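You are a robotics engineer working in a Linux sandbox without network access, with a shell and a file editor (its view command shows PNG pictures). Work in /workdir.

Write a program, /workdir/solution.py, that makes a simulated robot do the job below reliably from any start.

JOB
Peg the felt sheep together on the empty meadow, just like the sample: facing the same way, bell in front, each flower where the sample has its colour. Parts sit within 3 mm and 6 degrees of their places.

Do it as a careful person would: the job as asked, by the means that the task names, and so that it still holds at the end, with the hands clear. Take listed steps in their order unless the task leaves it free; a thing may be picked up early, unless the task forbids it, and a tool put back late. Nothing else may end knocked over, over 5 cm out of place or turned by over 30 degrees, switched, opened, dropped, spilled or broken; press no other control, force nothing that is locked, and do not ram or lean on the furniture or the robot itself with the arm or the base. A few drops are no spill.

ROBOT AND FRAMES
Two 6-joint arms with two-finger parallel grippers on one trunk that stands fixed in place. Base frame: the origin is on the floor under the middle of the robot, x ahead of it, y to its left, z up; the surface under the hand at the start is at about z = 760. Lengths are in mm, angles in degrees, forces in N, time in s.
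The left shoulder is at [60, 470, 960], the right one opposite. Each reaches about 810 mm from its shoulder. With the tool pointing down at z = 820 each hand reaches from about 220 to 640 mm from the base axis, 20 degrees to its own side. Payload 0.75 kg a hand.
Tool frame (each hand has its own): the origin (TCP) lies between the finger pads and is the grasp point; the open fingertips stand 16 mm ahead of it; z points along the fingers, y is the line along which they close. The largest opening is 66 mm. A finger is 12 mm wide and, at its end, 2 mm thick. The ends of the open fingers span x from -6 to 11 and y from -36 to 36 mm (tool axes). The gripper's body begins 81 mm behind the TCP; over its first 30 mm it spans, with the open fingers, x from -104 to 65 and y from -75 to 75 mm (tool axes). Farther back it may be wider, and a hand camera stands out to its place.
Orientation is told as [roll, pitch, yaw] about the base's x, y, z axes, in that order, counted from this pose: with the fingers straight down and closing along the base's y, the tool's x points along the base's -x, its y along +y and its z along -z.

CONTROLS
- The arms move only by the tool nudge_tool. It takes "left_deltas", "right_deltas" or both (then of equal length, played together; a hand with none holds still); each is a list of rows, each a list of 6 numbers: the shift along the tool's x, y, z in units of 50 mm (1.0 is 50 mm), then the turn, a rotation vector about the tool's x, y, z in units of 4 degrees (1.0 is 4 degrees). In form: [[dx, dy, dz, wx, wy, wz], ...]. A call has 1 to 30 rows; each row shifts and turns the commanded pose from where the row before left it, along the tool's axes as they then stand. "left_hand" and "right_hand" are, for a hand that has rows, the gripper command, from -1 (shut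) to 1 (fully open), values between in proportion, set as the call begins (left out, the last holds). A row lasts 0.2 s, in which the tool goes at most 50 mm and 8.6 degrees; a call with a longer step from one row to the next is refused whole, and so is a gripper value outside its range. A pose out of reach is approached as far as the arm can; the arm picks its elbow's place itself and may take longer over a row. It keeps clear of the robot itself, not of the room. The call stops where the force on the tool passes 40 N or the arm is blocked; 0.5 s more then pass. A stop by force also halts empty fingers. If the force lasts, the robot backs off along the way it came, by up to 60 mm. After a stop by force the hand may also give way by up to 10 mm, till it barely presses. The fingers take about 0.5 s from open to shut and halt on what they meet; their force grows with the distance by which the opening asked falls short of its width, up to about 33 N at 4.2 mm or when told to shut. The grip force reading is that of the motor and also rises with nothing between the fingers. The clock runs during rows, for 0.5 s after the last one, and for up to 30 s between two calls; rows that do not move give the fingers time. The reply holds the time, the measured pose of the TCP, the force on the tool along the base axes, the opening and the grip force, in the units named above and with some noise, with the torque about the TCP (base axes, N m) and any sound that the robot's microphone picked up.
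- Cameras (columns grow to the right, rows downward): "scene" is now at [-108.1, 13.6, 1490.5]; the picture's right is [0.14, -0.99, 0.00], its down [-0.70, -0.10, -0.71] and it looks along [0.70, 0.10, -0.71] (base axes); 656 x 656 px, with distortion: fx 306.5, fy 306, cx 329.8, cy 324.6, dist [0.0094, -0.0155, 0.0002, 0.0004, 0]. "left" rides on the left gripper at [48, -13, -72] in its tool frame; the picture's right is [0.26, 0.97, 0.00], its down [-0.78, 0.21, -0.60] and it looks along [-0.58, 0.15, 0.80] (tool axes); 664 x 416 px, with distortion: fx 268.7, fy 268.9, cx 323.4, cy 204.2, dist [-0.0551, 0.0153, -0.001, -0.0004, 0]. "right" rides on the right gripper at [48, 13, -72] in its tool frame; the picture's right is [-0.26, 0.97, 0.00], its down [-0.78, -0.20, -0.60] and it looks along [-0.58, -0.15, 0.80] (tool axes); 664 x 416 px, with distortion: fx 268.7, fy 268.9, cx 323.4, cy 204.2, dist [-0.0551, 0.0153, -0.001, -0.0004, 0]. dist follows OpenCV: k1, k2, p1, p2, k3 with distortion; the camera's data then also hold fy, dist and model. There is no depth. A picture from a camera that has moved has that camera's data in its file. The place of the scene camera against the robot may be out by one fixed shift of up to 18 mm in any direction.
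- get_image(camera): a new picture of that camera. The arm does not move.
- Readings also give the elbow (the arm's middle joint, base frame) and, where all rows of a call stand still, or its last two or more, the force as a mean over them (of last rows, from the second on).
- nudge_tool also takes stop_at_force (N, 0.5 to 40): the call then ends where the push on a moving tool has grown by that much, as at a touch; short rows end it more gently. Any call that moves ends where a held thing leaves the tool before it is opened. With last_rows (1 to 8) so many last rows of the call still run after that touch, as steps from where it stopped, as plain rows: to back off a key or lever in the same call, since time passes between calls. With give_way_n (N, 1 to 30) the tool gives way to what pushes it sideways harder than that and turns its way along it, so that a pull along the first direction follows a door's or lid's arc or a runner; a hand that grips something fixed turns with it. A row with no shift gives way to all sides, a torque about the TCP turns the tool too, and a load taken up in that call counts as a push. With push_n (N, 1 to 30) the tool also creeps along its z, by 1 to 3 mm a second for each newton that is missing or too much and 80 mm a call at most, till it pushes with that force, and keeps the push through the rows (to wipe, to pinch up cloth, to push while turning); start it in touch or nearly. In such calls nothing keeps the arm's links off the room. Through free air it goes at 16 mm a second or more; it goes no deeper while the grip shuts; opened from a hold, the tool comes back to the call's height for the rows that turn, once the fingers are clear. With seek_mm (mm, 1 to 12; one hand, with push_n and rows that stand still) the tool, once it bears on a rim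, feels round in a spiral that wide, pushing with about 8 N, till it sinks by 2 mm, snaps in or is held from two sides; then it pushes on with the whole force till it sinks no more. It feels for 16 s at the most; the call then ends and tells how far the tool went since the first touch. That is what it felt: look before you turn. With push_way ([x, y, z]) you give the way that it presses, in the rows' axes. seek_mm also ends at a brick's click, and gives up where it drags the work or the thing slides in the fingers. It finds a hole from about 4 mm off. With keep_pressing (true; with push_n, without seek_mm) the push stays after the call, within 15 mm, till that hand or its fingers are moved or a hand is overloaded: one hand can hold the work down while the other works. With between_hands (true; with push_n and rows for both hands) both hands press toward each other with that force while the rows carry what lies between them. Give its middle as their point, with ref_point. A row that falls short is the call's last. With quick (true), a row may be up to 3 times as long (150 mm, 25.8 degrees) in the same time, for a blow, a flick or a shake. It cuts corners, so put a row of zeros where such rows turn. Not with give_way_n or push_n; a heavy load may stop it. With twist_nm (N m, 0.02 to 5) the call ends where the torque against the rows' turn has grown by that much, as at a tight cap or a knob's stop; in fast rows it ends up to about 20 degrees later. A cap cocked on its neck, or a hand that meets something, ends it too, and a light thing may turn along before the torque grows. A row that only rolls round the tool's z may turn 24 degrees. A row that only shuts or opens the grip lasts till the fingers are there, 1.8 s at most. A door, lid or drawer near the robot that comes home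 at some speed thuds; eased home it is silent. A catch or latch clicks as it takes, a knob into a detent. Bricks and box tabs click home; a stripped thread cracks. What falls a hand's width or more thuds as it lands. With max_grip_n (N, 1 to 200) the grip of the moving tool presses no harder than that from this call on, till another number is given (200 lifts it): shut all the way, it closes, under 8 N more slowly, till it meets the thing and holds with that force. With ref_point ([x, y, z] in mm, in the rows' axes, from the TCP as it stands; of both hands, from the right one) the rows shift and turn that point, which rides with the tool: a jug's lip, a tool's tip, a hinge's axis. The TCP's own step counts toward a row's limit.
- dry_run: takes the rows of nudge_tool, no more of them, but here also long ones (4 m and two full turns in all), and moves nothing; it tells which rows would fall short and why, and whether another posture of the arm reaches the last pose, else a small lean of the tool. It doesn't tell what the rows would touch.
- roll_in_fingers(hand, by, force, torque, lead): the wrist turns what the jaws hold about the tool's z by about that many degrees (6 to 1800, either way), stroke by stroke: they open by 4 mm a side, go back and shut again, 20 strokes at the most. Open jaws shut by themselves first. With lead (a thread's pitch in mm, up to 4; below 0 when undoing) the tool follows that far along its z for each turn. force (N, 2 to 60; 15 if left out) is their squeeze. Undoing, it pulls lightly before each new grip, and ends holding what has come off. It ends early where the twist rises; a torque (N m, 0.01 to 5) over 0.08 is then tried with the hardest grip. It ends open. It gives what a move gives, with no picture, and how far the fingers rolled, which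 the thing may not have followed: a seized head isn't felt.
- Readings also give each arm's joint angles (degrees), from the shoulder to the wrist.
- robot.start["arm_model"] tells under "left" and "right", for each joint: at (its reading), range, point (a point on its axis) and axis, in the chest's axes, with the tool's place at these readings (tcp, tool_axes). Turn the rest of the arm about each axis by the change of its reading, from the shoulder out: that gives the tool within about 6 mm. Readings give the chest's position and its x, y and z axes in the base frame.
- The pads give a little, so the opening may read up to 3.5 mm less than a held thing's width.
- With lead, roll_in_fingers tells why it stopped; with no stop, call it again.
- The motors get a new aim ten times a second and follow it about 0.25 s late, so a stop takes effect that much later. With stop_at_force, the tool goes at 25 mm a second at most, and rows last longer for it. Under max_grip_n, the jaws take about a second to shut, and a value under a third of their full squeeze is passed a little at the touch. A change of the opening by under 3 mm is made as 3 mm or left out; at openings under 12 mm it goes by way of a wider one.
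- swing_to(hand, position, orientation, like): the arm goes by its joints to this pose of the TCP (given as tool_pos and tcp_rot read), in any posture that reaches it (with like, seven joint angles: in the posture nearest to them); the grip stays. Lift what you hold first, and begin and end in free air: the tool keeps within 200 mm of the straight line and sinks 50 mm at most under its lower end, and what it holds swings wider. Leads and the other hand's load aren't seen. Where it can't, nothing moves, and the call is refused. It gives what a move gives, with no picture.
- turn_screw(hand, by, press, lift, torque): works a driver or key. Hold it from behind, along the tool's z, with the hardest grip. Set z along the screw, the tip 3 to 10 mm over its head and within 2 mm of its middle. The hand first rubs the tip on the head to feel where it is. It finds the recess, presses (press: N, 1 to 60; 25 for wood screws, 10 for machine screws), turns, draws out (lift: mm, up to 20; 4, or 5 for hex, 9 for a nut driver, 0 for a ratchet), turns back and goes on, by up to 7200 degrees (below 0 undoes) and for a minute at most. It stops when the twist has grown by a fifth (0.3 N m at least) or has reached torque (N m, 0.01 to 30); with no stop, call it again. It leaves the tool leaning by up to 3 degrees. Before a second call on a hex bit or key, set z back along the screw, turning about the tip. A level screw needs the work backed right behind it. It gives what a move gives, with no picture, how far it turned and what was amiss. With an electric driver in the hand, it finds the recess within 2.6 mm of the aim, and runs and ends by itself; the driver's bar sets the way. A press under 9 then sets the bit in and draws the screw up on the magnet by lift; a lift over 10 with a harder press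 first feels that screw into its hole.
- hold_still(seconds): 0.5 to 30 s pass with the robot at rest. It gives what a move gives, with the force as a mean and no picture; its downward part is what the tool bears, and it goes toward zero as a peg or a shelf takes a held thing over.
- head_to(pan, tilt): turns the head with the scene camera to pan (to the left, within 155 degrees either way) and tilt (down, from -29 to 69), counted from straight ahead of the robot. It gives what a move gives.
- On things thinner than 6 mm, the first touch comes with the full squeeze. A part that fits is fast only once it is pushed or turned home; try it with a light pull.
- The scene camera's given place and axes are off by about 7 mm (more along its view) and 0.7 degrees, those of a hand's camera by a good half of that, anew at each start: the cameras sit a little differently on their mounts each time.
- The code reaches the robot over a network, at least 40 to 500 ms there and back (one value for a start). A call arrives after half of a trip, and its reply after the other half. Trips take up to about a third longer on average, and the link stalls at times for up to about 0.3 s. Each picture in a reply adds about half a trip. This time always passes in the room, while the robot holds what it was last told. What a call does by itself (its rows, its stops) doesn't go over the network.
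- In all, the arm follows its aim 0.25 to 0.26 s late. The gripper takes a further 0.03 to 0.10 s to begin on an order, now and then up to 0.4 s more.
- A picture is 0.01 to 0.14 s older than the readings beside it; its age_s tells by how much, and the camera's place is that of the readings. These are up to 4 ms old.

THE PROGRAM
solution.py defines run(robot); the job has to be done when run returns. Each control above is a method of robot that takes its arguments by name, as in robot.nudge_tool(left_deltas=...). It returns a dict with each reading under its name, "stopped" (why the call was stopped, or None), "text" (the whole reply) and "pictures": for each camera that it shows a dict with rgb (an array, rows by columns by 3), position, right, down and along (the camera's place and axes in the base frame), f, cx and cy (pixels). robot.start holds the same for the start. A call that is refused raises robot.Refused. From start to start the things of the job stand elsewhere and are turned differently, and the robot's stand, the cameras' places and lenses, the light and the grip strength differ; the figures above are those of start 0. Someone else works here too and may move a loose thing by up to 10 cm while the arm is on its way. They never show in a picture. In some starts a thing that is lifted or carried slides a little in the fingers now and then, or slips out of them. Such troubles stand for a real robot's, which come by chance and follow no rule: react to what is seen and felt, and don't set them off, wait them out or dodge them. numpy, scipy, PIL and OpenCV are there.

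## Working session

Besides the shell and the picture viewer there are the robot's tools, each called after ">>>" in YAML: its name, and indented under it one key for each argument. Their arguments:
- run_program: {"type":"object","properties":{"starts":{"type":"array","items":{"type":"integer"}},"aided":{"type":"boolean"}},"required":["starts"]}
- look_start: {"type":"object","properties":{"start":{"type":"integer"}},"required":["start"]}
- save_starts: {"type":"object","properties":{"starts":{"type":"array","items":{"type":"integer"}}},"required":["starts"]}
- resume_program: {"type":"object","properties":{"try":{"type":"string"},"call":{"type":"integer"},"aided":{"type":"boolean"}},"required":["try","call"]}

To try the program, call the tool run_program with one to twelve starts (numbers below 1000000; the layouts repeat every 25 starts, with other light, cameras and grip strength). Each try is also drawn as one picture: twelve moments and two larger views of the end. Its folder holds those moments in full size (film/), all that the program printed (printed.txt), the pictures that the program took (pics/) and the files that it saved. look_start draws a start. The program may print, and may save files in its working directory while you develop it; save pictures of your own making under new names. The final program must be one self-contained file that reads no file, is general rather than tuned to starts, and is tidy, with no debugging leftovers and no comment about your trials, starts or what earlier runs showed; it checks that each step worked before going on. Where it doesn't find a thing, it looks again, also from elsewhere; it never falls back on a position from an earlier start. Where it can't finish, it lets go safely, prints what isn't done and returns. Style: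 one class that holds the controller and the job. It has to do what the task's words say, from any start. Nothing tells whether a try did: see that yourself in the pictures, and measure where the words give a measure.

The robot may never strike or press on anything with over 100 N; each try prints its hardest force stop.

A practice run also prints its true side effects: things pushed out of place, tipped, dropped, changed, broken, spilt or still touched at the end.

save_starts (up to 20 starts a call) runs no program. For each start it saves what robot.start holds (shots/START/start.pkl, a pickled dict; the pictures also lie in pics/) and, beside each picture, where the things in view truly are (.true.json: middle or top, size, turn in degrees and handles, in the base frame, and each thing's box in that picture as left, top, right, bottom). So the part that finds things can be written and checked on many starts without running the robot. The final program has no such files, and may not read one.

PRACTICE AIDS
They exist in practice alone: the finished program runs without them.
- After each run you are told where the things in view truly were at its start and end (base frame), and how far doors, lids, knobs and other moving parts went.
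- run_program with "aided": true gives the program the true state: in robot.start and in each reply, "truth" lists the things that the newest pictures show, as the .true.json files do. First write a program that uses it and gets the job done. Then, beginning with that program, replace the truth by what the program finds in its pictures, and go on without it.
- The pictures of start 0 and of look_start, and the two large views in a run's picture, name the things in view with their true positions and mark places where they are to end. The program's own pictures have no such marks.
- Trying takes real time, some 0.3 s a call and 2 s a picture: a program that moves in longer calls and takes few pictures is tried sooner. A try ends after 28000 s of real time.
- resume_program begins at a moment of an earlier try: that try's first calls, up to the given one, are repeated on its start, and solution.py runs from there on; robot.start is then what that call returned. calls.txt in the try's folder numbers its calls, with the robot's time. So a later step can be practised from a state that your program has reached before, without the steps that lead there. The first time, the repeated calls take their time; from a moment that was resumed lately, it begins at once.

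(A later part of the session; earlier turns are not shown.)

```bash
cd /workdir && cat src/g_plan.py; cat dev/res.py dev/rep.py dev/mk.sh
```

```text
    # ------------------------------------------------------------ choosing grasps
    # Tables of costs have one row for each hand and one column for each grasp.

    def reach_cost(self, hand, poses):
        """What it costs to hold the tool at these poses and a little above them; a stretched arm is less steady."""
        costs, lean = np.full(len(poses), np.inf), angle_between(poses[:, :3, 2], np.array(DOWN))
        fair = np.flatnonzero(lean < MOST_LEAN)
        gap = lowest(GRIPPER_BODY, poses[fair]) - TABLE
        costs[fair] = (self.strain(hand, poses[fair]) + (lean[fair] / 50) ** 2 + ramp(lean[fair], 58, MOST_LEAN)
                       + np.where(gap > 2, 3 * ramp(gap, 7, 2), np.inf))
        fair = np.isfinite(costs)
        elbow = self.joints_for(hand, poses[fair])[:, 2]
        costs[fair] += (0.5 * self.strain(hand, shift(z=HOVER) @ poses[fair])
                        + 3 * ramp(elbow, 65, 25) ** 2 + 3 * ramp(elbow, 40, 25))
        return costs

    def hold_costs(self, land, poses, widths, play=OPEN_PLAY, spare=0.0):
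        """What it costs to hold these widths with the tool at these poses, among the things of a relief."""
        costs = np.array([self.reach_cost(hand, poses) for hand in HANDS])
        fair = np.isfinite(costs).any(0)
        if fair.any():
            costs[:, fair] += room_cost(land, poses[fair], np.broadcast_to(widths, fair.shape)[fair], play, spare)[0]
        return costs

    def seat_costs(self, land, seat, grasps):
        """What it costs to fill a seat with these grasps, for each of the part's symmetries."""
        tools = (seat_pose(seat) @ symmetries(seat.kind)[:, None] @ grasps.pose).reshape(-1, 4, 4)
        keys = tools.reshape(-1, 16) @ np.sqrt(np.arange(2, 18))
        _, first, same = np.unique(keys.round(5), return_index=True, return_inverse=True)
        count = len(grasps.width)
        costs = self.hold_costs(land, tools[first], grasps.width[first % count], RELEASE_PLAY, seat.depth - seat.peck)
        return costs[:, same].reshape(2, -1, count)

    def onward_costs(self, seat, things):
        """What it costs to fill a seat among these things."""
        return self.seat_costs(relief(things), seat, GRASPS[seat.kind]).min(1)

    def own_costs(self, kind):
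        """What each grasp of a kind costs by itself; one like a grasp that has failed costs more."""
        grasps = GRASPS[kind]
        return grasps.cost + sum(1.5 * ramp(norm((grasps.pose - pose)[:, :3, 1:3].reshape(-1, 6)), 0.6, 0.2)
                                 for failed, pose in self.failures if failed == kind)

    def pick_costs(self, part, also=()):
        """What it costs to take a part; the fingertips may come to rest on what it lies on."""
        land, grasps = relief(self.without(part) + list(also)), GRASPS[part.kind]
        return self.hold_costs(land, part.pose @ grasps.pose, grasps.width, spare=PICK_SPARE) + self.own_costs(part.kind)

    def order_of(self, seats, earlier):
        """An order for the seats of a stage in which those filled first are least in the way."""
        def cost_as_last(seat):
            others = [stand_in(other) for other in earlier + seats if other is not seat]
            return np.min(self.onward_costs(seat, self.built + others) + GRASPS[seat.kind].cost) + 0.5 * (seat.kind in COLOURS)

        seats, order = list(seats), []
        while len(seats) > 1:
            order.insert(0, min(seats, key=cost_as_last))
            seats.remove(order[0])
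        return seats + order

    def free_spots(self, things, count=8):
        """Places on the table, well apart, that are far from these things and near the robot."""
        table = ConvexHull(self.table).equations
        grid = np.stack(np.meshgrid(np.arange(240, 660, 15), np.arange(-330, 330, 15)), -1).reshape(-1, 2)
        grid = grid[(grid @ table[:, :2].T + table[:, 2]).max(1) < -5]
        room = KDTree(np.concatenate([cloud(thing)[:, :2] for thing in things])).query(grid)[0]
        spots = []
        for spot in grid[np.argsort(0.1 * norm(grid - [360, 0]) - np.minimum(room, 60))]:
            if all(norm(spot - other) > 65 for other in spots):
                spots.append(spot)
        return [np.r_[spot, TABLE] for spot in spots[:count]]

    def rests_for(self, part, things, land):
        """Free places where a part can be put down on its way: poses on the table or the rack, and seats in the rack."""
        kind, info, rack, rests = part.kind, KINDS[part.kind], self.rack.part, []
        spots, points = self.free_spots(things), thinned(SHAPES[kind], 12)
        if rack and kind in ("body", "head", "collar"):
            spots += list(carry(rack.pose, [(x, 0, RACK_TOP) for x in (19, 78, 138)]))
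        for tilts, step, cost, steady in ((info.usual * (kind not in PEGGED), 15, 0.0, True),
                                          (info.fallen * (part.upset or kind == "tuft"), 30, 2.0, True),
                                          (info.tipping * part.upset, 30, 9.0, False)):
            for spot in spots:
                rests += [Record(pose=pose, seat=None, cost=cost, steady=steady)
                          for pose in resting(kind, tilts, spot, spot[2], step)
                          if headroom(land, carry(pose, points))[MARGINS.index(10)] > -10.5]
        holes = RACK_WIDE_HOLES if kind in ("leg", "ear") else RACK_NARROW_HOLES if kind in PEGGED else []
        for hole, yaw in itertools.product(holes if rack else (), range(0, 360, 15)):
            seat = new_seat(kind, self.rack, shift(*hole, RACK_FLOOR + (kind == "ear")) @ turn("z", yaw), 9)
            if all(norm(thing.pose[:2, 3] - seat_pose(seat)[:2, 3]) > 30 for thing in self.loose if thing is not part):
                rests.append(Record(pose=seat_pose(seat), seat=seat, cost=1.0, steady=True))
        return rests

    def detours(self, part, onward, hop=HOP, also=()):
        """The rests for a part, what it costs to get on from each, and the costs of going by way of the best one.

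        The way from a rest may lead over further rests; each time the part is put down costs a hop.
        Where the part tips over, the way on is not known, and the rest's own cost stands for it."""
        things, grasps, own = self.without(part) + list(also), GRASPS[part.kind], self.own_costs(part.kind)
        land = relief(things)
        rests = self.rests_for(part, things, land)
        holds = np.array([self.hold_costs(land, rest.pose @ grasps.pose, grasps.width, spare=PICK_SPARE)
                          for rest in rests]).reshape(-1, *onward.shape)
        costs = np.full(onward.shape, np.inf)
        for _ in range(3):
            values = np.where([rest.steady for rest in rests], (holds + own + np.minimum(onward, costs)).min((1, 2)), hop)
            values += [hop + rest.cost for rest in rests]
            costs = (holds + values[:, None, None]).min(0, initial=np.inf)
        return Record(land=land, rests=rests, values=values, costs=costs)

    def best_rest(self, hand, detours, spare=REST_SPARE):
        """The best place to put down the part in the fingers."""
        part, best = self.arms[hand].holds, Record(cost=np.inf)
        for rest, value in zip(detours.rests, np.minimum(detours.values, 30)):
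            turns = symmetries(part.kind) if part.kind in PEGGED else np.eye(4)[None]
            tools = rest.pose @ turns @ inv(part.in_hand)
            costs = self.hold_costs(detours.land, tools, part.width, RELEASE_PLAY, spare)[HANDS.index(hand)] + value
            if costs.min() < best.cost:
                best = Record(cost=costs.min(), rest=rest, symmetry=turns[np.argmin(costs)], land=detours.land)
        return best

    def choose_way(self, seat, onward):
        """The part, the hand and the grasp with which to begin filling a seat."""
        picks = {part: self.pick_costs(part) for part in self.loose if part.kind == seat.kind}
        hop, ideal = hop_cost(seat), np.min(onward + GRASPS[seat.kind].cost)
        best = min((best_way(part, costs + onward) for part, costs in picks.items()),
                   key=lambda way: way.cost, default=Record(cost=np.inf))
        for part in sorted(picks, key=lambda part: picks[part].min())[:2]:
            if best.cost > hop + 1 + picks[part].min() + ideal:
                detours = self.detours(part, onward, hop)
                best = min(best, best_way(part, picks[part] + detours.costs, detours), key=lambda way: way.cost)
        return best

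    def held_way(self, hand, seat, onward, detours):
        """How the part in the fingers goes on: into its seat, or to a rest, with one of its symmetries."""
        part = self.arms[hand].holds
        hold = Record(pose=inv(part.in_hand)[None], width=np.array([part.width]))
        costs = self.seat_costs(relief(self.things), seat, hold)[HANDS.index(hand), :, 0]
        way = Record(cost=costs.min(), rest=Record(seat=seat), symmetry=symmetries(part.kind)[np.argmin(costs)])
        if way.cost > hop_cost(seat) + 3 + np.min(onward + GRASPS[part.kind].cost):
            detours = detours or self.detours(part, onward, hop_cost(seat))
            way = min(way, self.best_rest(hand, detours), key=lambda way: way.cost)
        return way
def restore(robot,run,call):
    b=loads(dict(pickle.load(open(f'/workdir/runs/{run}/states.pkl','rb')))[call]);b.robot=R=Logged(robot);R.last={'t':0};b.note(R.nudge_tool(left_deltas=[[0.]*6]));b.__dict__.setdefault("tints",dict(left=1.,right=1.,scene=1.));return b
def true(b,word,near=None):
    T=[t for t in b.robot.truth or [] if word in t['name']]
    if near is not None: T=sorted(T,key=lambda t:norm(t['centre']-near))[:1]
    return [(t['centre'],t['yaw'],t['tilt']) for t in T]
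def extra(r): return [l for l in r['text'].split('\n') if not l.startswith(('left_','right_','chest','head','t:'))]
exec(open('/workdir/dev/lib.py').read())
class Replay:
    Refused=RuntimeError
    def __init__(s,run,call):
        s.L=load(run);s.k=call;P=iter(shots(run));s.P={k:next(P) for k,(t,r) in enumerate(s.L) if t.startswith('pic')}
    def nudge_tool(s,**k):
        t,r=s.L[s.k]
        if t!='nudge_tool': raise EOFError(f'desync at {s.k}')
        s.k+=1;return r
    def get_image(s,camera):
        while s.k not in s.P: s.k+=1
        t,h,p,r=s.P[s.k];s.k+=1
        if h!=camera: raise EOFError(f'desync pic at {s.k}')
        return {'pictures':{h:p}}
def state(run,call):
    b=loads(dict(pickle.load(open(f'/workdir/runs/{run}/states.pkl','rb')))[call]);b.robot=Replay(run,call);return b
def views_of(b,run,a,z):
    """views of the pictures taken between two calls"""
    L=load(run);P=iter(shots(run));out=[];keep=b.robot
    for k,(t,r) in enumerate(L):
        if t.startswith('pic'):
            tag,h,p,last=next(P)
            if a<=k<z and h!='scene':
                b.note(last);b.robot=Record(get_image=lambda camera:{'pictures':{h:p}});out.append(b.look(h))
    b.robot=keep;return out
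def calls(run): return [c for c,_ in pickle.load(open(f'/workdir/runs/{run}/states.pkl','rb'))]
_state=state
def state(run,call):
    b=_state(run,call);b.__dict__.setdefault('misses',[]);return b
_state2=state
def tints_of(run):
    T={}
    for t,h,p,r in shots(run)[:14]:
        if h not in T: T[h]=tint_of(p)
    return T
def state(run,call):
    b=_state2(run,call)
    if 'tints' not in b.__dict__: b.tints=tints_of(run)
    return b
#!/bin/bash
cd /workdir; cat src/*.py dev/logger.py $1 > solution.py; python3 -c "import ast;ast.parse(open('solution.py').read())"
```

```bash
cd /workdir && cat src/a_geom.py; sed -n 1,230p src/b_shapes.py
```

```text
"""Peg the felt sheep together on the empty meadow, like the sample.

Lengths are in mm, angles in degrees, poses are 4 x 4 matrices in the base frame.
"""
import contextlib
import functools
import itertools
from types import SimpleNamespace as Record

import cv2
import numpy as np
from scipy import ndimage
from scipy.optimize import least_squares
from scipy.spatial import ConvexHull, KDTree
from scipy.spatial.transform import Rotation

TABLE = 760.0
HANDS = ("left", "right")
OTHER = {"left": "right", "right": "left"}
FULL_OPEN = 66.0


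# ---------------------------------------------------------------- geometry

def shift(x=0.0, y=0.0, z=0.0):
    pose = np.eye(4)
    pose[:3, 3] = x, y, z
    return pose


def turn(axis, angle):
    """Rotation about one axis; an array of angles gives an array of poses."""
    angle = np.radians(angle)
    i, j = {"x": (1, 2), "y": (2, 0), "z": (0, 1)}[axis]
    pose = np.zeros(np.shape(angle) + (4, 4)) + np.eye(4)
    pose[..., i, i] = pose[..., j, j] = np.cos(angle)
    pose[..., j, i] = np.sin(angle)
    pose[..., i, j] = -np.sin(angle)
    return pose


def twist(six):
    """Pose from a shift and a rotation vector."""
    pose = shift(*six[:3])
    pose[:3, :3] = Rotation.from_rotvec(np.radians(six[3:])).as_matrix()
    return pose


def untwist(pose):
    return np.r_[pose[:3, 3], np.degrees(Rotation.from_matrix(pose[:3, :3]).as_rotvec())]


def inv(pose):
    return np.linalg.inv(pose)


def carry(pose, points):
    """Points (n x 3) moved by one pose, or by each of an array of poses."""
    return np.asarray(points, float) @ np.swapaxes(pose[..., :3, :3], -1, -2) + (
        pose[..., None, :3, 3] if pose.ndim > 2 else pose[:3, 3])


def norm(vectors):
    return np.linalg.norm(vectors, axis=-1)


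def ramp(value, zero, one):
    return np.clip((value - zero) / (one - zero), 0, 1)


def heading(vector):
    return np.degrees(np.arctan2(vector[1], vector[0]))


def angle_between(a, b):
    return np.degrees(np.arccos(np.clip(np.sum(a * b, -1) / norm(a) / norm(b), -1, 1)))


def difference(pose, reference):
    """Shift and rotation, in base axes, that lead from the reference to the pose."""
    return np.r_[pose[:3, 3] - reference[:3, 3], untwist(pose @ inv(reference))[3:]]


def blend(a, b, share):
    step = difference(b, a) * share
    return shift(*(a[:3, 3] + step[:3])) @ twist(np.r_[0, 0, 0, step[3:]]) @ shift(*-a[:3, 3]) @ a


def align(model, seen):
    """The level pose that lays the model's points best on those seen, and how far each is then off."""
    model, seen = (np.asarray(points, float)[:, :2] @ [1, 1j] for points in (model, seen))
    spin = np.exp(1j * np.angle(np.vdot(model - model.mean(), seen - seen.mean())))
    origin = seen.mean() - spin * model.mean()
    return shift(origin.real, origin.imag, TABLE) @ turn("z", np.angle(spin, True)), np.abs(origin + spin * model - seen)


def pointing(azimuth, lean, spin=0.0):
    """Tool orientation: the fingers lean from straight down toward the azimuth."""
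    return turn("z", azimuth) @ turn("y", -np.asarray(lean)) @ turn("z", spin) @ turn("y", 180.0)


# ---------------------------------------------------------------- arm kinematics

def arm_geometry(start, hand):
    """Link lengths and joint ranges of a six-joint arm with a spherical wrist."""
    model = start["arm_model"][hand]
    points = np.array(model["point"]) + start["chest position"]
    shoulder, elbow, wrist = points[1], points[3], points[5]
    bend = angle_between(elbow - shoulder, wrist - elbow) - model["at"][3]
    return Record(
        shoulder=shoulder, upper=norm(elbow - shoulder), fore=norm(wrist - elbow), crank=-bend,
        tool=norm(np.array(model["tcp"]) + start["chest position"] - wrist),
        sense=np.sign(model["axis"][0][2]), range=np.array(model["range"])[[0, 1, 3, 4, 5, 6]])


def forward(arm, joints):
    """Frames of the elbow, the wrist and the tool."""
    q = np.moveaxis(np.asarray(joints, float), -1, 0)
    elbow = (shift(*arm.shoulder) @ turn("z", arm.sense * q[0]) @ turn("y", q[1] + arm.crank)
             @ shift(z=arm.upper))
    wrist = elbow @ turn("y", q[2] - arm.crank) @ shift(z=arm.fore)
    tool = (wrist @ turn("z", arm.sense * q[3]) @ turn("y", q[4]) @ turn("z", arm.sense * q[5])
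            @ shift(z=arm.tool))
    return elbow, wrist, tool


def inverse(arm, tool):
    """Joint angles with the elbow up and the wrist bent down; NaN where out of reach."""
    reach = tool[..., :3, 3] - arm.tool * tool[..., :3, 2] - arm.shoulder
    azimuth = np.degrees(np.arctan2(reach[..., 1], reach[..., 0]))
    with np.errstate(invalid="ignore"):
        bend = np.arccos((norm(reach) ** 2 - arm.upper ** 2 - arm.fore ** 2) / (2 * arm.upper * arm.fore))
    upper = np.degrees(np.arctan2(norm(reach[..., :2]), reach[..., 2])
                       - np.arctan2(arm.fore * np.sin(bend), arm.upper + arm.fore * np.cos(bend)))
    bend = np.degrees(bend)
    rest = turn("y", -upper - bend) @ turn("z", -azimuth) @ tool
    return np.stack([
        arm.sense * azimuth, upper - arm.crank, bend + arm.crank,
        arm.sense * np.degrees(np.arctan2(rest[..., 1, 2], rest[..., 0, 2])),
        np.degrees(np.arccos(np.clip(rest[..., 2, 2], -1, 1))),
        arm.sense * np.degrees(np.arctan2(rest[..., 2, 1], -rest[..., 2, 0]))], -1)


def senses(path):
    """For each step of a path, the way in which each joint turns or has last turned."""
    ways = [np.zeros(6)]
    for step in np.diff(path, axis=0):
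        ways.append(np.where(np.abs(step) > 0.004, np.sign(step), ways[-1]))
    return np.array(ways[1:])


def read_pose(reply, hand):
    roll, pitch, yaw = reply[hand + "_tcp_rot"]
    return (shift(*reply[hand + "_tool_pos"]) @ turn("z", yaw) @ turn("y", pitch) @ turn("x", roll)
            @ turn("y", 180.0))


def read_joints(arm, reply, hand):
    """The joint angles that agree best with the rounded readings of both the joints and the tool."""
    joints = np.delete(reply[hand + "_joint angles"], 2)
    here, *moved = forward(arm, joints + np.r_[np.zeros((1, 6)), 0.01 * np.eye(6)])[2]
    weights = np.array([1, 1, 1, 0.7, 0.7, 0.7])
    rows = np.array([difference(pose, here) * weights / 0.01 for pose in moved]).T
    return joints + np.linalg.solve(rows.T @ rows + 2 * np.eye(6),
                                    rows.T @ (difference(read_pose(reply, hand), here) * weights))

# ---------------------------------------------------------------- shapes
# A shape is a list of convex pieces. A piece with a facing is a mark or a hole's mouth on another.

class Thing(Record):
    """A record that is equal to itself alone."""
    __eq__, __ne__, __hash__ = object.__eq__, object.__ne__, object.__hash__


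def piece(points, stuff, facing=None, on=0, trust=1.0, like=None):
    points = np.array(points, float)
    centre = (points.min(0) + points.max(0)) / 2
    solid = facing is None
    return Record(points=points, stuff=stuff, like=like or stuff, on=on, trust=trust, solid=solid, cloud=None,
                  facing=None if solid else np.array(facing, float), centre=centre,
                  radius=norm(points - centre).max(),
                  planes=np.unique(ConvexHull(points).equations.round(4), axis=0) if solid else None)


def ring(a, b=None, z=0.0, x=0.0, y=0.0, count=20):
    angle = np.linspace(0, 2 * np.pi, count, endpoint=False)
    grow = 2 / (1 + np.cos(np.pi / count))
    return np.c_[x + grow * a * np.cos(angle), y + grow * (b or a) * np.sin(angle), np.full(count, z)]


def turned(*profile, x=0.0, y=0.0):
    """Points of a round body from (height, radius) pairs."""
    return np.concatenate([ring(radius, z=z, x=x, y=y) for z, radius in profile])


def squared(*profile, x=0.0, y=0.0):
    """Points of a four-sided body from (height, half length, half width) triples."""
    return np.array([(x + i * a, y + j * b, z) for z, a, b in profile for i in (-1, 1) for j in (-1, 1)])


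def ovoid(radii, centre=(0, 0, 0), power=2.0, count=140):
    k = np.arange(count) + 0.5
    z = 1 - 2 * k / count
    ways = np.c_[np.sqrt(1 - z * z) * np.cos(2.39996 * k), np.sqrt(1 - z * z) * np.sin(2.39996 * k), z]
    ways /= np.sum(np.abs(ways) ** power, 1)[:, None] ** (1 / power)
    return ways * (1 + 1.7 / count) * radii + centre


def place(shape, pose, doubt=(3, 3, 3, 3, 3, 3), floor=-np.inf):
    """A shape at a pose that may be out by the doubt, in the axes of its pivot; what lies below the floor is hidden."""
    return Thing(shape=shape, pose=pose, doubt=np.array(doubt, float), pivot=shift(*shape[0].centre), floor=floor)


def squashed(shape, middle, axis, factor):
    """A shape pressed flatter along an axis."""
    return [piece(old.points + np.outer((old.points - middle) @ axis, axis) * (factor - 1),
                  old.stuff, old.facing, old.on, old.trust, old.like) for old in shape]


def cloud(thing):
    """Points spread over a thing's surface, in the base frame."""
    solids = [piece for piece in thing.shape if piece.solid]
    for piece in solids:
        if piece.cloud is None:
            gap = np.clip(piece.radius / 12, 3, 9)
            patches = []
            for corners in piece.points[ConvexHull(piece.points).simplices]:
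                steps = int(norm(corners - np.roll(corners, 1, 0)).max() / gap * 1.5) + 1
                i, j = np.triu_indices(steps + 1)
                patches.append(np.c_[i, j - i, steps - j] @ corners / steps)
            points = np.concatenate(patches)
            piece.cloud = points[np.unique(np.round(points / gap), axis=0, return_index=True)[1]]
    return carry(thing.pose, np.concatenate([piece.cloud for piece in solids]))


def clearance(shape, pose, points, enough=40.0):
    """Least distance between a shape at this pose and the points; below zero where they overlap."""
    local = carry(inv(pose), points)
    least = enough
    for piece in shape:
        if piece.solid:
            near = local[np.sum((local - piece.centre) ** 2, 1) < (piece.radius + max(least, 0)) ** 2]
            if len(near):
                beyond = (near @ piece.planes[:, :3].T + piece.planes[:, 3]).max(1)
                least = min(least, np.maximum(beyond, norm(near - piece.centre) - piece.radius).min())
    return least


def lowest(shape, poses):
    return (poses[..., 2, :3] @ np.concatenate([piece.points for piece in shape]).T).min(-1) + poses[..., 2, 3]


@functools.lru_cache(None)
def gripper(opening):
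    """The gripper about the point between its fingers; the first four pieces are the fingers."""
    tip = [(x, y, FINGERTIP) for x in (-5, 5) for y in (0, 1.7)]
    middle = [(-16.3, 3, -16), (13.8, 3, -16), (-14, 15.5, -16), (11.4, 15.3, -16)]
    root = [(x, y, z) for x, z in ((-33, -52), (-27, -82), (25, -50), (27, -82)) for y in (9, 31)]
    fingers = [piece((np.array(points) + [0, opening / 2, 0]) * [1, side, 1], stuff, like="finger")
               for side in (1, -1) for points, stuff in ((tip + middle, "finger"), (middle + root, None))]
    return fingers + GRIPPER_BODY


FINGERTIP = 16.0
GRIPPER_BODY = [piece(points, None, like="finger") for points in (
    squared((-81, 33, 76), (-112, 40, 76), x=-3),
    squared((-112, 30, 28), (-220, 34, 34), x=-3),
    squared((-62, 14, 24), (-98, 20, 24), x=48),
    squared((-106, 12, 24), (-125, 38, 24), (-162, 38, 24), x=-70) + np.repeat([[-25, 0, 0], [0, 0, 0]], [4, 8], 0))]
FOREARM = [piece(turned((-330, 42), (30, 42)), None, like="finger")]
UP, DOWN = (0, 0, 1), (0, 0, -1)
LEG_HOLES = [(8 + i * 19, 14 + j * 11) for i in (-1, 1) for j in (-1, 1)]
FLOWER_HOLES = [(-54, -12), (-24, -35), (14, -38), (48, -25)]
MEADOW_TOP = 20.0
MEADOW = [
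    piece(np.r_[ring(68.6, 51, z=MEADOW_TOP, count=40), ring(70.1, 52.5, z=17.9, count=40)], "grass", trust=0.2),
    piece(np.r_[ring(75, 57, count=30), ring(75, 57, z=16, count=30)], None, like="bark")
] + [piece(ring(radius, z=MEADOW_TOP, x=x, y=y), "not grass", UP)
     for holes, radius in ((LEG_HOLES, 6.0), (FLOWER_HOLES, 3.45)) for x, y in holes]


def mark(stuff, centre, azimuth, rise, points, on=0, trust=1.0):
    """A flat mark on a piece, looking toward this azimuth and this high above the level."""
    frame = shift(*centre) @ turn("z", azimuth) @ turn("y", 90 - rise)
    return piece(carry(frame, points), stuff, frame[:3, 2], on, trust)


def on_skull(points):
    """These points, lifted or lowered onto the top of the head."""
    inside = 1 - np.sum(((points[:, :2] - SKULL_CENTRE[:2]) / SKULL_RADII[:2]) ** 2, 1)
    return np.c_[points[:, :2], SKULL_CENTRE[2] + SKULL_RADII[2] * np.sqrt(inside)]


def flower(colour):
    petal = ovoid((4.2, 4.7, 4.2), (7.5, 0, 37.4), count=50)
    return [piece(turned((0, 2.4), (0.8, 2.9), (36, 2.9)), "stem")] + [
        piece(carry(turn("z", angle), petal), colour, trust=0.4) for angle in range(0, 360, 60)
    ] + [piece(ovoid((5, 5, 4.5), (0, 0, 38.5), count=50), None, like=colour)]


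NECK, TAIL = -27.6, 32.5
SKULL_CENTRE, SKULL_RADII = np.array([3.9, 0, 15.9]), np.array([24.3, 18.2, 19.1])
CROWN, EAR_SLOT = -2.0, (12.9, 9.6)
LEG = [piece(turned((0, 3.8), (2.6, 5.5), (53.4, 5.5), (56, 3.8)), "black")]
BODY, STANDING_BODY = ([
    piece(ovoid((44.1, 27.6, 22.2), (0, 0, 21.2), 3.9, 200), "wool", trust=0.15),
    piece(squared((46, 4.4, 4.4), (69.6, 4.4, 4.4), (70.5, 3.8, 3.8), x=NECK), "peg", trust=peg_trust),
    piece(turned((40, 14), (46, 14), x=NECK), None, like="wool"),
    mark("pit", (TAIL, 0, 42.5), 0, 78, ring(3.3, count=12))] for peg_trust in (0.25, 1.0))
COLLAR = [
    piece(turned((0, 14), (1, 15), (7.7, 15), (8.7, 14)), "red", trust=0.5),
    piece(ovoid((4, 4, 4), (-18.6, 0, 4.5), count=80), "gold"),
    piece(squared((8.7, 4.7, 4.7)), "pit", UP)]
HEAD = [
    piece(np.maximum(ovoid(SKULL_RADII, SKULL_CENTRE), [-99, -99, 0]), "black", trust=0.4),
    piece(np.r_[ovoid((5.5, 9.8, 10.3), (-21.7, 0, 10.2)), ovoid((12.4, 14.4, 12.9), (-8.7, 0, 13.9))],
          "black", trust=0.4),
    piece(on_skull(ring(3.3, x=CROWN, count=12)), "pit", (-0.2, 0, 1)),
    mark("skin", (-26.9, 0, 13.8), 180, 20, ring(4.4, count=12), on=1)
] + [piece(on_skull(squared((0, 4.2, 2.5), x=EAR_SLOT[0], y=side * EAR_SLOT[1])), "pit", (0.1, 0.6 * side, 0.8))
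     for side in (1, -1)
     ] + [mark("white", (-10.4, 12.1 * side, 23.2), 123 * side, 24, ring(4.6, count=12)) for side in (1, -1)]
EAR = [
    piece(carry(shift(0, 11.8, 14.3) @ turn("x", -3.3), ovoid((7.8, 14.6, 5.0), power=2.2)), "black", trust=0.6),
    piece(squared((0, 3.3, 1.4), (1.3, 3.9, 2.0), (14, 3.9, 2.0)), "black"),
    mark("skin", (0, 14.7, 18.3), 90, 86.7, ring(9.4, 4.1, count=16))]
TUFT = [
    piece(ovoid((9.7, 9.7, 9.2), (0, 0, 19.7)), "wool", trust=0.2),
    piece(turned((0, 2.4), (0.8, 2.9), (14, 2.9)), "peg")]
COLOURS = ("yellow", "pink", "blue", "orange")
SHAPES = dict(leg=LEG, body=BODY, collar=COLLAR, head=HEAD, ear=EAR, tuft=TUFT,
              **{colour: flower(colour) for colour in COLOURS})
SIGN = [piece(squared((0, 45, 18.3), (36, 45, 0.5)), "wool", trust=0.5)]
RACK_TOP, RACK_FLOOR = 14.0, 4.0
RACK_WIDE_HOLES = [(x, y) for x in (0, 38) for y in (-20, 20)]
RACK_FLOWER_HOLES = [(x, y) for x in (117, 159) for y in (-20, 20)]
RACK_NARROW_HOLES = [(75, -20), (75, 20)] + RACK_FLOWER_HOLES
RACK = [piece(squared((0, 114, 40), (RACK_TOP, 114, 40), x=60), None, like="rack")] + [
    piece(ring(radius, z=RACK_TOP, x=x, y=y), "pit", UP)
    for holes, radius in ((RACK_WIDE_HOLES, 6.0), (RACK_NARROW_HOLES, 3.45)) for x, y in holes]
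RACKED = ("leg",) + COLOURS
PEGGED = RACKED + ("tuft",)
FLAT = ("ear", "collar")


def new_kind(stuffs, middle, radius, period, squeeze, fallen, usual=((0, 0),), tipping=()):
    """A kind of part.

    It shows as a blob of one of the stuffs, looks the same after a turn by the period about its axis (0: any turn) and is
    gripped with a force. The tilts are pairs of pitch and roll: in which it may lie after a fall, in which it usually
    rests, and from which it tips over when it is let go."""
    return Record(stuffs=stuffs.split(), middle=middle, radius=radius, period=period, squeeze=squeeze,
                  fallen=list(fallen), usual=list(usual), tipping=list(tipping))


KINDS = dict(
    body=new_kind("wool", (0, 0, 21), 28, 360, 20, [(0, 90), (0, -90), (90, 0), (-90, 0), (-155, 0)]),
    **{colour: new_kind(colour, (0, 0, 37), 10, 60, 11, [(0, 78), (180, 0)]) for colour in COLOURS},
    collar=new_kind("red", (0, 0, 5), 14, 360, 8, [(0, 90)]),
    head=new_kind("black", (0, 0, 15), 18, 360, 15,
                  [(0, 90), (0, -90), (0, 180), (-20, 0), (0, 45), (0, -45), (0, 135), (0, -135)]),
    leg=new_kind("black", (0, 0, 32), 6, 0, 20, [(90, 0)]),
    ear=new_kind("skin black", (0, 10, 13), 9, 360, 9, [(73, 0), (-73, 0), (180, 0)],
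                 usual=[(12.6, -28.4), (-12.6, -28.4)], tipping=[(0, -65), (0, -80), (0, 20)]),
    tuft=new_kind("wool", (0, 0, 19.7), 9, 0, 6, [(70, 0)]))


def resting(kind, tilts, spot, level, step=20):
    """Poses in which a part of this kind may rest on a level with its main blob over a spot."""
    info, poses = KINDS[kind], []
    for pitch, roll in tilts:
        period = info.period if (pitch, roll) in ((0, 0), (180, 0)) else 360
        for yaw in np.arange(0, max(period, 1), step):
            pose = turn("z", yaw) @ turn("x", roll) @ turn("y", pitch)
            poses.append(shift(*(spot[:2] - carry(pose, info.middle)[:2]), level - lowest(SHAPES[kind], pose)) @ pose)
    return poses


def merged(things, frame):
    """One shape, in this frame, made of several things; what lies below their floors is cut off."""
    shape = []
    for thing in things:
        first = len(shape)
        for old in thing.shape:
            points = carry(thing.pose, old.points)
            if old.solid and points[:, 2].max() > thing.floor + 1:
                points[:, 2] = np.maximum(points[:, 2], thing.floor - 2)
            facing = None if old.solid else frame[:3, :3].T @ thing.pose[:3, :3] @ old.facing
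            shape.append(piece(carry(inv(frame), points), old.stuff, facing, old.on + first, old.trust, old.like))
    return shape


def move_with(things, pose):
    """Let the first of these things go to this pose, and the others with it."""
    motion = pose @ inv(things[0].pose)
```

```bash
cd /workdir && sed -n 230,460p src/b_shapes.py; sed -n 272,290p src/e_motion.py; sed -n 1,36p src/f_survey.py
```

```text
    motion = pose @ inv(things[0].pose)
    for thing in things:
        thing.pose = motion @ thing.pose


def new_seat(kind, base, offset, depth, peck=3.5, tip=(0, 0, 0)):
    """A place for a part: its pose on a base, how deep it goes, how deep it is tried, and where its peg or hole is."""
    return Thing(kind=kind, base=base, offset=offset, depth=depth, peck=peck, tip=np.array(tip, float), part=None, tries=0)


def sheep_seats(ground, colours, facing):
    """The seats of all parts on the seat that holds the meadow, in stages; within a stage the order is free."""
    body = new_seat("body", ground, shift(*np.mean(LEG_HOLES, 0), 50.7) @ turn("z", facing), 12, 5)
    head = new_seat("head", body, shift(NECK - 10, 0, 54.5), 16, 4, (10, 0, 0))
    return [[*(new_seat("leg", ground, shift(*hole, 6), 14) for hole in LEG_HOLES),
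             *(new_seat(colour, ground, shift(*hole, 6), 14) for colour, hole in zip(colours, FLOWER_HOLES))],
            [body], [new_seat("tuft", body, shift(TAIL, 0, 32), 10.5)],
            [new_seat("collar", body, shift(NECK, 0, 45.5), 25, 5)], [head],
            [new_seat("ear", head, shift(EAR_SLOT[0], side * EAR_SLOT[1], 22.7) @ turn("z", 90 - 90 * side), 8)
             for side in (1, -1)],
            [new_seat("tuft", head, shift(CROWN, 0, 22), 12)]]


def seat_pose(seat):
    """Where a seat's part belongs, going by the nearest part below it that is there."""
    return (seat.base.part.pose if seat.base.part else seat_pose(seat.base)) @ seat.offset


def stand_in(seat):
    return place(SHAPES[seat.kind], seat_pose(seat))


def symmetries(kind):
    """The turns about its axis after which a part looks the same."""
    return turn("z", np.arange(0, 360, KINDS[kind].period or 15))


def settled(seat, pose):
    """The pose right in a seat that is nearest to this one."""
    poses = seat_pose(seat) @ symmetries(seat.kind)
    return poses[np.argmax(np.sum(poses[:, :3, :3] * pose[:3, :3], (1, 2)))]


def mouth(seat, height=0.0):
    """The place where a part's peg or hole first meets its seat, or this high above it."""
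    return carry(seat_pose(seat), seat.tip + [0, 0, seat.depth + height])


def seat_floor(seat):
    """The height below which a seated part is hidden."""
    return seat_pose(seat)[2, 3] + seat.depth + 2 if seat.kind in PEGGED + ("ear",) else -np.inf


def seat_error(seat, pose):
    """How far, in mm and in degrees, a part at this pose is from its seat; its height tells most."""
    error = inv(seat_pose(seat)) @ pose
    keyed = KINDS[seat.kind].period == 360
    middle = np.array(KINDS[seat.kind].middle) * (0.5 if seat.kind in COLOURS else 1)
    return (norm((carry(error, middle) - middle) * [0.55, 0.55, 1]),
            norm(untwist(error)[3:]) if keyed else angle_between(error[:3, 2], UP))


def sits_well(seat, pose, leeway=1.0):
    """Whether a part at this pose is in its seat, as far as pictures tell; an ear has play in its slot."""
    distance, angle = seat_error(seat, pose)
    most_distance, most_angle = (4.5, 13) if seat.kind == "ear" else (3.5, 9)
    return distance < most_distance * leeway and angle < most_angle * leeway


def grasps_at(point, azimuths, width, cost, pads, leans=range(0, 180, 5), frame=np.eye(4)):
    """Grasps with a point between the pads, for a tool that leans toward these azimuths of a frame.

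    The pads give places of the point on them, the best first: how far from their tips and how far below their middle."""
    return [(shift(*point) @ frame @ pointing(azimuth, lean) @ shift(-rise, 0, bite - FINGERTIP) @ turn("z", spin),
             point, width, cost + 0.3 * rank)
            for azimuth, lean, (rank, (bite, rise)), spin in itertools.product(azimuths, leans, enumerate(pads), (0, 180))]


def ear_grasps():
    """An ear is taken by its width, length or thickness, in its own axes or in those of the table on which it lies.

    Fingers that do not close along one of its own axes may roll it over."""
    pads, leans = np.array([(6, 0), (4.5, 1), (3.5, 2.5), (3, 0)]), np.r_[0:40:5, 40:55:2.5, 55:70:5]
    rows = []
    for span, up in ((range(0, 115, 5), 1), (range(115, 180, 5), -1)):
        rows += (grasps_at((0, 11, 14.4), (90, 270), 15.6, 0, pads * [1, up], span)
                 + grasps_at((0, 11, 14.4), (77, 103, 257, 283), 16.3, 1.0, pads[:3] * [1, up], span)
                 + grasps_at((0, 11.8, 14.3), (0, 180), 29, 1.5, pads[1:] * [1, up], span))
    for side in (90, -90):
        rows += grasps_at((0, 15, 14.1), (270,), 9.9, 1.0, ((5, 0),), range(-20, 60, 5), turn("y", side))
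    for pitch, roll in KINDS["ear"].usual:
        level = turn("y", -pitch) @ turn("x", -roll)
        rows += grasps_at((0, 11, 14.4), (90, 270), 15.6, 5.0, pads[:2], leans, level)
        rows += grasps_at((0, 12, 7.8), np.add.outer([0, 180], np.sign(pitch) * np.array([-18, -10, -2, 6, 12])).ravel(),
                          31.3, 2.5, ((2.5, 3.5),), leans, level)
    return rows


def askew(point, width, bite, tilts, azimuths=(0,)):
    """Grasps from all round for a fallen part, whose line of closing is tilted out of the part's own level."""
    return sum((grasps_at(point, (0, 180), width, 2.5, ((bite, 0),), range(0, 180, 10), turn("z", azimuth) @ turn("x", tilt))
                for azimuth in azimuths for tilt in tilts), [])


def grasp_set(rows):
    """Poses of the tool on a part, with the points between the pads, the widths and the costs.

    A grasp costs more if it has the hand's camera right over the part, which then hides its seat."""
    pose, point, width, cost = map(np.array, zip(*rows))
    over = ramp(angle_between(carry(pose, [(45, 0, -72)])[:, 0], np.array(UP)), 28, 15)
    return Record(pose=pose, point=point, width=width, cost=cost + 0.6 * over)


ALL_ROUND, RIM_PADS = range(0, 360, 15), ((3, 0), (3, 3))
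GRASPS = dict.fromkeys(COLOURS, grasp_set(
    grasps_at((0, 0, 37.4), range(0, 360, 60), 22, 0, ((9, 0), (5, 0)))
    + grasps_at((0, 0, 37.4), range(30, 360, 60), 23.4, 0.5, ((9, 0), (5, 0)))
    + askew((0, 0, 37.4), 21.2, 6, (20, -20), (0, 60, 120))
    + [row for frame in turn("z", np.arange(0, 360, 60)) for row in grasps_at(
        carry(frame, (7.5, 0, 37.4)), (0,), 8.4, 4.0, ((2.5, 0),), range(-50, 60, 10), frame @ turn("y", 90) @ turn("z", 90))]))
GRASPS.update(
    leg=grasp_set(grasps_at((0, 0, 47), ALL_ROUND, 11, 0, ((11, 0), (6, 0), (3.5, 0))) + askew((0, 0, 28), 56, 3.5, (90,))),
    body=grasp_set(sum((grasps_at((x, 0, 24), (0, 180), 55, abs(x) / 30, ((14, 0),)) for x in (0, -10, 10)), [])
                   + askew((10, 0, 21), 44, 10, (90,))),
    collar=grasp_set(grasps_at((0, 0, 4.4), [a for a in ALL_ROUND if abs(a % 180 - 90) > 35], 30, 0, RIM_PADS)
                     + grasps_at((0, 0, 4.4), (60, 120, 240, 300), 30, 1.0, RIM_PADS)
                     + grasps_at((-3.8, 0, 4.4), (90, 270), 37.6, 1.5, RIM_PADS)),
    head=grasp_set(grasps_at((4, 0, 17), (0, 180), 36, 0, ((11, 0), (6, 0)))
                   + grasps_at((4, 0, 17), (12, -12, 168, 192), 36.5, 0.6, ((11, 0), (6, 0)))
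                   + grasps_at((0.5, 0, 13), (90, 270), 55, 1.0, ((8, 0),))
                   + askew((4, 0, 17), 36, 8, (30, 60, 90, 120, 150))),
    ear=grasp_set(ear_grasps()),
    tuft=grasp_set(grasps_at((0, 0, 19.7), ALL_ROUND, 19.4, 0, ((6.5, 0), (4, 0)))
                   + askew((0, 0, 19.7), 19.2, 4, (30, -30), range(0, 180, 30)) + askew((0, 0, 14.5), 29, 4, (90,))))


# ---------------------------------------------------------------- room for the gripper

CELL, MARGINS = 0.5, (0.5, 1.5, 3.0, 5.5, 10.0, 15.0)
HOP = 2.5


def relief(things):
    """Maps of how high these things stand, each grown by one of the margins."""
    solids = [(carry(thing.pose, piece.points)[:, :2], piece.planes @ inv(thing.pose))
              for thing in things for piece in thing.shape if piece.solid]
    corners = np.concatenate([points for points, _ in solids])
    origin = corners.min(0) - 20
    heights = np.zeros(((corners.max(0) + 20 - origin) / CELL).astype(int), np.float32)
    for points, planes in solids:
        window = tuple(slice(int(span.min()), int(span.max()) + 1) for span in (points - origin).T / CELL)
        slope = np.where(np.abs(planes[:, 2]) < 1e-6, 1e-6, planes[:, 2])
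        levels = -((origin + CELL * (np.stack(np.mgrid[window], -1) + 0.5)) @ planes[:, :2].T + planes[:, 3]) / slope
        top, bottom = levels[..., slope > 0].min(-1), levels[..., slope < 0].max(-1)
        heights[window] = np.maximum(heights[window], top * (top > bottom))
    maps = [heights]
    for step in np.diff(MARGINS, prepend=0):
        disc = cv2.getStructuringElement(cv2.MORPH_ELLIPSE, (round(2 * step / CELL) + 1,) * 2)
        maps.append(cv2.dilate(maps[-1], disc) + np.float32(step))
    return Record(origin=origin, maps=np.stack(maps[1:], -1))


def headroom(land, points):
    """For each margin, how far a set of points could sink before it comes that near to the things of a relief."""
    size, points = land.maps.shape, np.moveaxis(points, -2, 0).astype(np.float32)
    rows, columns = (np.clip(((points[..., k] - land.origin[k]) / CELL).astype(int), 0, size[k] - 1) for k in (0, 1))
    return (points[..., 2:] - land.maps.reshape(-1, size[2]).take(rows * size[1] + columns, 0)).min(0)


def thinned(shape, gap):
    points = cloud(place(shape, np.eye(4)))
    return points[np.unique(np.round(points / gap), axis=0, return_index=True)[1]]


FINGER_POINTS = np.r_[np.linspace((-5, 0, FINGERTIP), (5, 0, FINGERTIP), 5),
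                      np.linspace((-5, 1.7, FINGERTIP), (5, 1.7, FINGERTIP), 5),
                      [point for point in thinned(gripper(0)[:1], 3) if point[2] > 5],
                      [point for point in thinned(gripper(0)[:1], 6) if point[2] <= 5], thinned(gripper(0)[1:2], 14)]
BODY_POINTS = thinned(GRIPPER_BODY, 18)
OUTER_POINTS = np.concatenate([piece.points for piece in gripper(FULL_OPEN)])
BASE_EDGE, BASE_MARGIN = (150.0, 800.0), 42.0


def base_gap(poses):
    """How much farther the gripper is from the robot's base than the robot demands."""
    near = poses[..., 0, 3] < 380
    gap = np.full(near.shape, 99.0)
    gap[near] = norm(np.maximum(carry(poses[near], OUTER_POINTS)[..., ::2] - BASE_EDGE, 0)).min(-1) - BASE_MARGIN
    return gap


def finger_points(poses, openings):
    points = FINGER_POINTS + np.multiply.outer(openings, [[0, 0.5, 0]])
    return carry(poses, np.concatenate([points, points * [1, -1, 1]], -2))


def withdrawn(poses, distance):
    """The tool raised by a distance, in the plane of its pads."""
    up = np.array(UP) - poses[..., :3, 1] * poses[..., 2:3, 1]
    moved = poses.copy()
    moved[..., :3, 3] += distance * up / norm(up)[..., None]
    return moved


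def room_cost(land, poses, widths, play, spare=0.0):
    """What it costs that things are near the gripper as it holds these widths and opens by the play.

    It may stay higher by up to the spare; how much higher it has to stay is given too."""
    opened = np.minimum(widths + play, FULL_OPEN)
    points = np.concatenate([finger_points(poses, widths - 2), finger_points(poses, opened),
                             finger_points(withdrawn(poses, 14), opened)], -2)
    fingers, body = headroom(land, points)[..., :4], headroom(land, carry(poses, BODY_POINTS))[..., 3:]
    short = -np.minimum(np.minimum(fingers[..., 0], body[..., 0]), np.minimum(points[..., 2].min(-1) - TABLE - 0.4, 0))
    near = -np.concatenate([fingers[..., 1:], body[..., 1:]], -1) - short[..., None]
    cost = np.clip(near / np.diff(MARGINS), 0, 1) @ [0.8, 0.5, 0.2, 1.0, 0.4] + 2.5 * short / max(spare, 1)
    return np.where(short <= spare, cost, np.inf), short


def hop_cost(seat):
    """What it costs to put a part down on its way; the more, the more often that has been done for this seat."""
    return HOP + max(seat.tries - 2, 0)


def best_way(part, costs, detours=None):
    """The hand and the grasp that cost least."""
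    hand, k = np.unravel_index(np.argmin(costs), costs.shape)
    grasps = GRASPS[part.kind]
    return Record(part=part, hand=HANDS[hand], pose=grasps.pose[k], point=grasps.point[k], width=grasps.width[k],
                  cost=costs[hand, k], detours=detours)
            costs.append(self.strain(hand, pose) + penalty(back) + 1.5 * (farther - 1) + effort)
        poses, costs = np.concatenate(poses), np.concatenate(costs)
        costs[lowest(gripper(FULL_OPEN), poses) < TABLE + 40] = np.inf
        points, other, swept = self.obstacles(), self.other_arm(hand), self.other_arm(hand, (-25, 0, 25))
        screens = [thing for thing in self.things if thing not in seen] + self.limbs(OTHER[hand])
        best, blocked = (None, np.inf), 0
        for k in np.argsort(costs)[:1200]:
            if costs[k] >= best[1] or blocked > 25:
                break
            joints, eye = self.joints_for(hand, poses[k]), carry(poses[k], arm.mount[:3, 3])
            if self.room(hand, joints, swept, 30) >= 30 and self.room(hand, joints, points, 20) >= 20:
                cost = costs[k] + 4 * hidden(eye, sights, screens + [place(gripper(FULL_OPEN)[:4], poses[k])]).mean()
                if cost < best[1] and self.free_route(hand, joints, np.r_[points, other]) is not None:
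                    best = (poses[k], cost)
                blocked += cost < best[1]
        return best[0]

    # ------------------------------------------------------------ taking stock

    def stance(self, hand, target, swing, lean, spin, distance, back):
        """A pose high above the work from which the hand's camera takes in the target and what is round it."""
        arm, side = self.arms[hand], 1 if hand == "left" else -1
        outward = heading(target - arm.shoulder)
        pose = pointing(outward + swing * side, lean, spin * side)
        pose[:3, 3] = target - [back, 0, 0] - pose[:3, :3] @ (turn("y", -22)[:3, 2] * distance + arm.mount[:3, 3])
        pose[2, 3] += max(0, SURVEY_HEIGHT - lowest(gripper(FULL_OPEN), pose))
        poses = np.array([shift(*turn("z", outward)[:3, 0] * -step) @ pose for step in range(0, 400, 10)])
        return poses[np.argmin(np.maximum(self.strain(hand, poses), 0.9))]

    def overview(self, target, stances):
        views = []
        for hand in HANDS:
            self.park(OTHER[hand])
            for stance in stances:
                with contextlib.suppress(Trouble):
                    self.travel(hand, self.stance(hand, target, *stance))
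                    views.append(self.look(hand))
        return views

    def rough_meadows(self):
        """Rough poses of what may be the empty meadow, as the head sees it from one way after another."""
        for pan, tilt in ((0, 45), (25, 50), (-25, 50), (0, 30)):
            for hand in HANDS:
                self.park(hand)
            self.robot.head_to(pan=pan, tilt=tilt)
            picture = self.robot.get_image(camera="scene")["pictures"]["scene"]
            for patch in green_patches(make_view(picture, given_camera(picture), self.tints["scene"]))[:1]:
                yield patch.pose

    def find_mount(self, hand, views):
        """Where the hand's camera sits, from the fingers in its pictures."""
        rig = Record(doubt=np.array([6, 6, 6, 0.4, 0.4, 0.4]), poses=lambda state: len(views) * [
```

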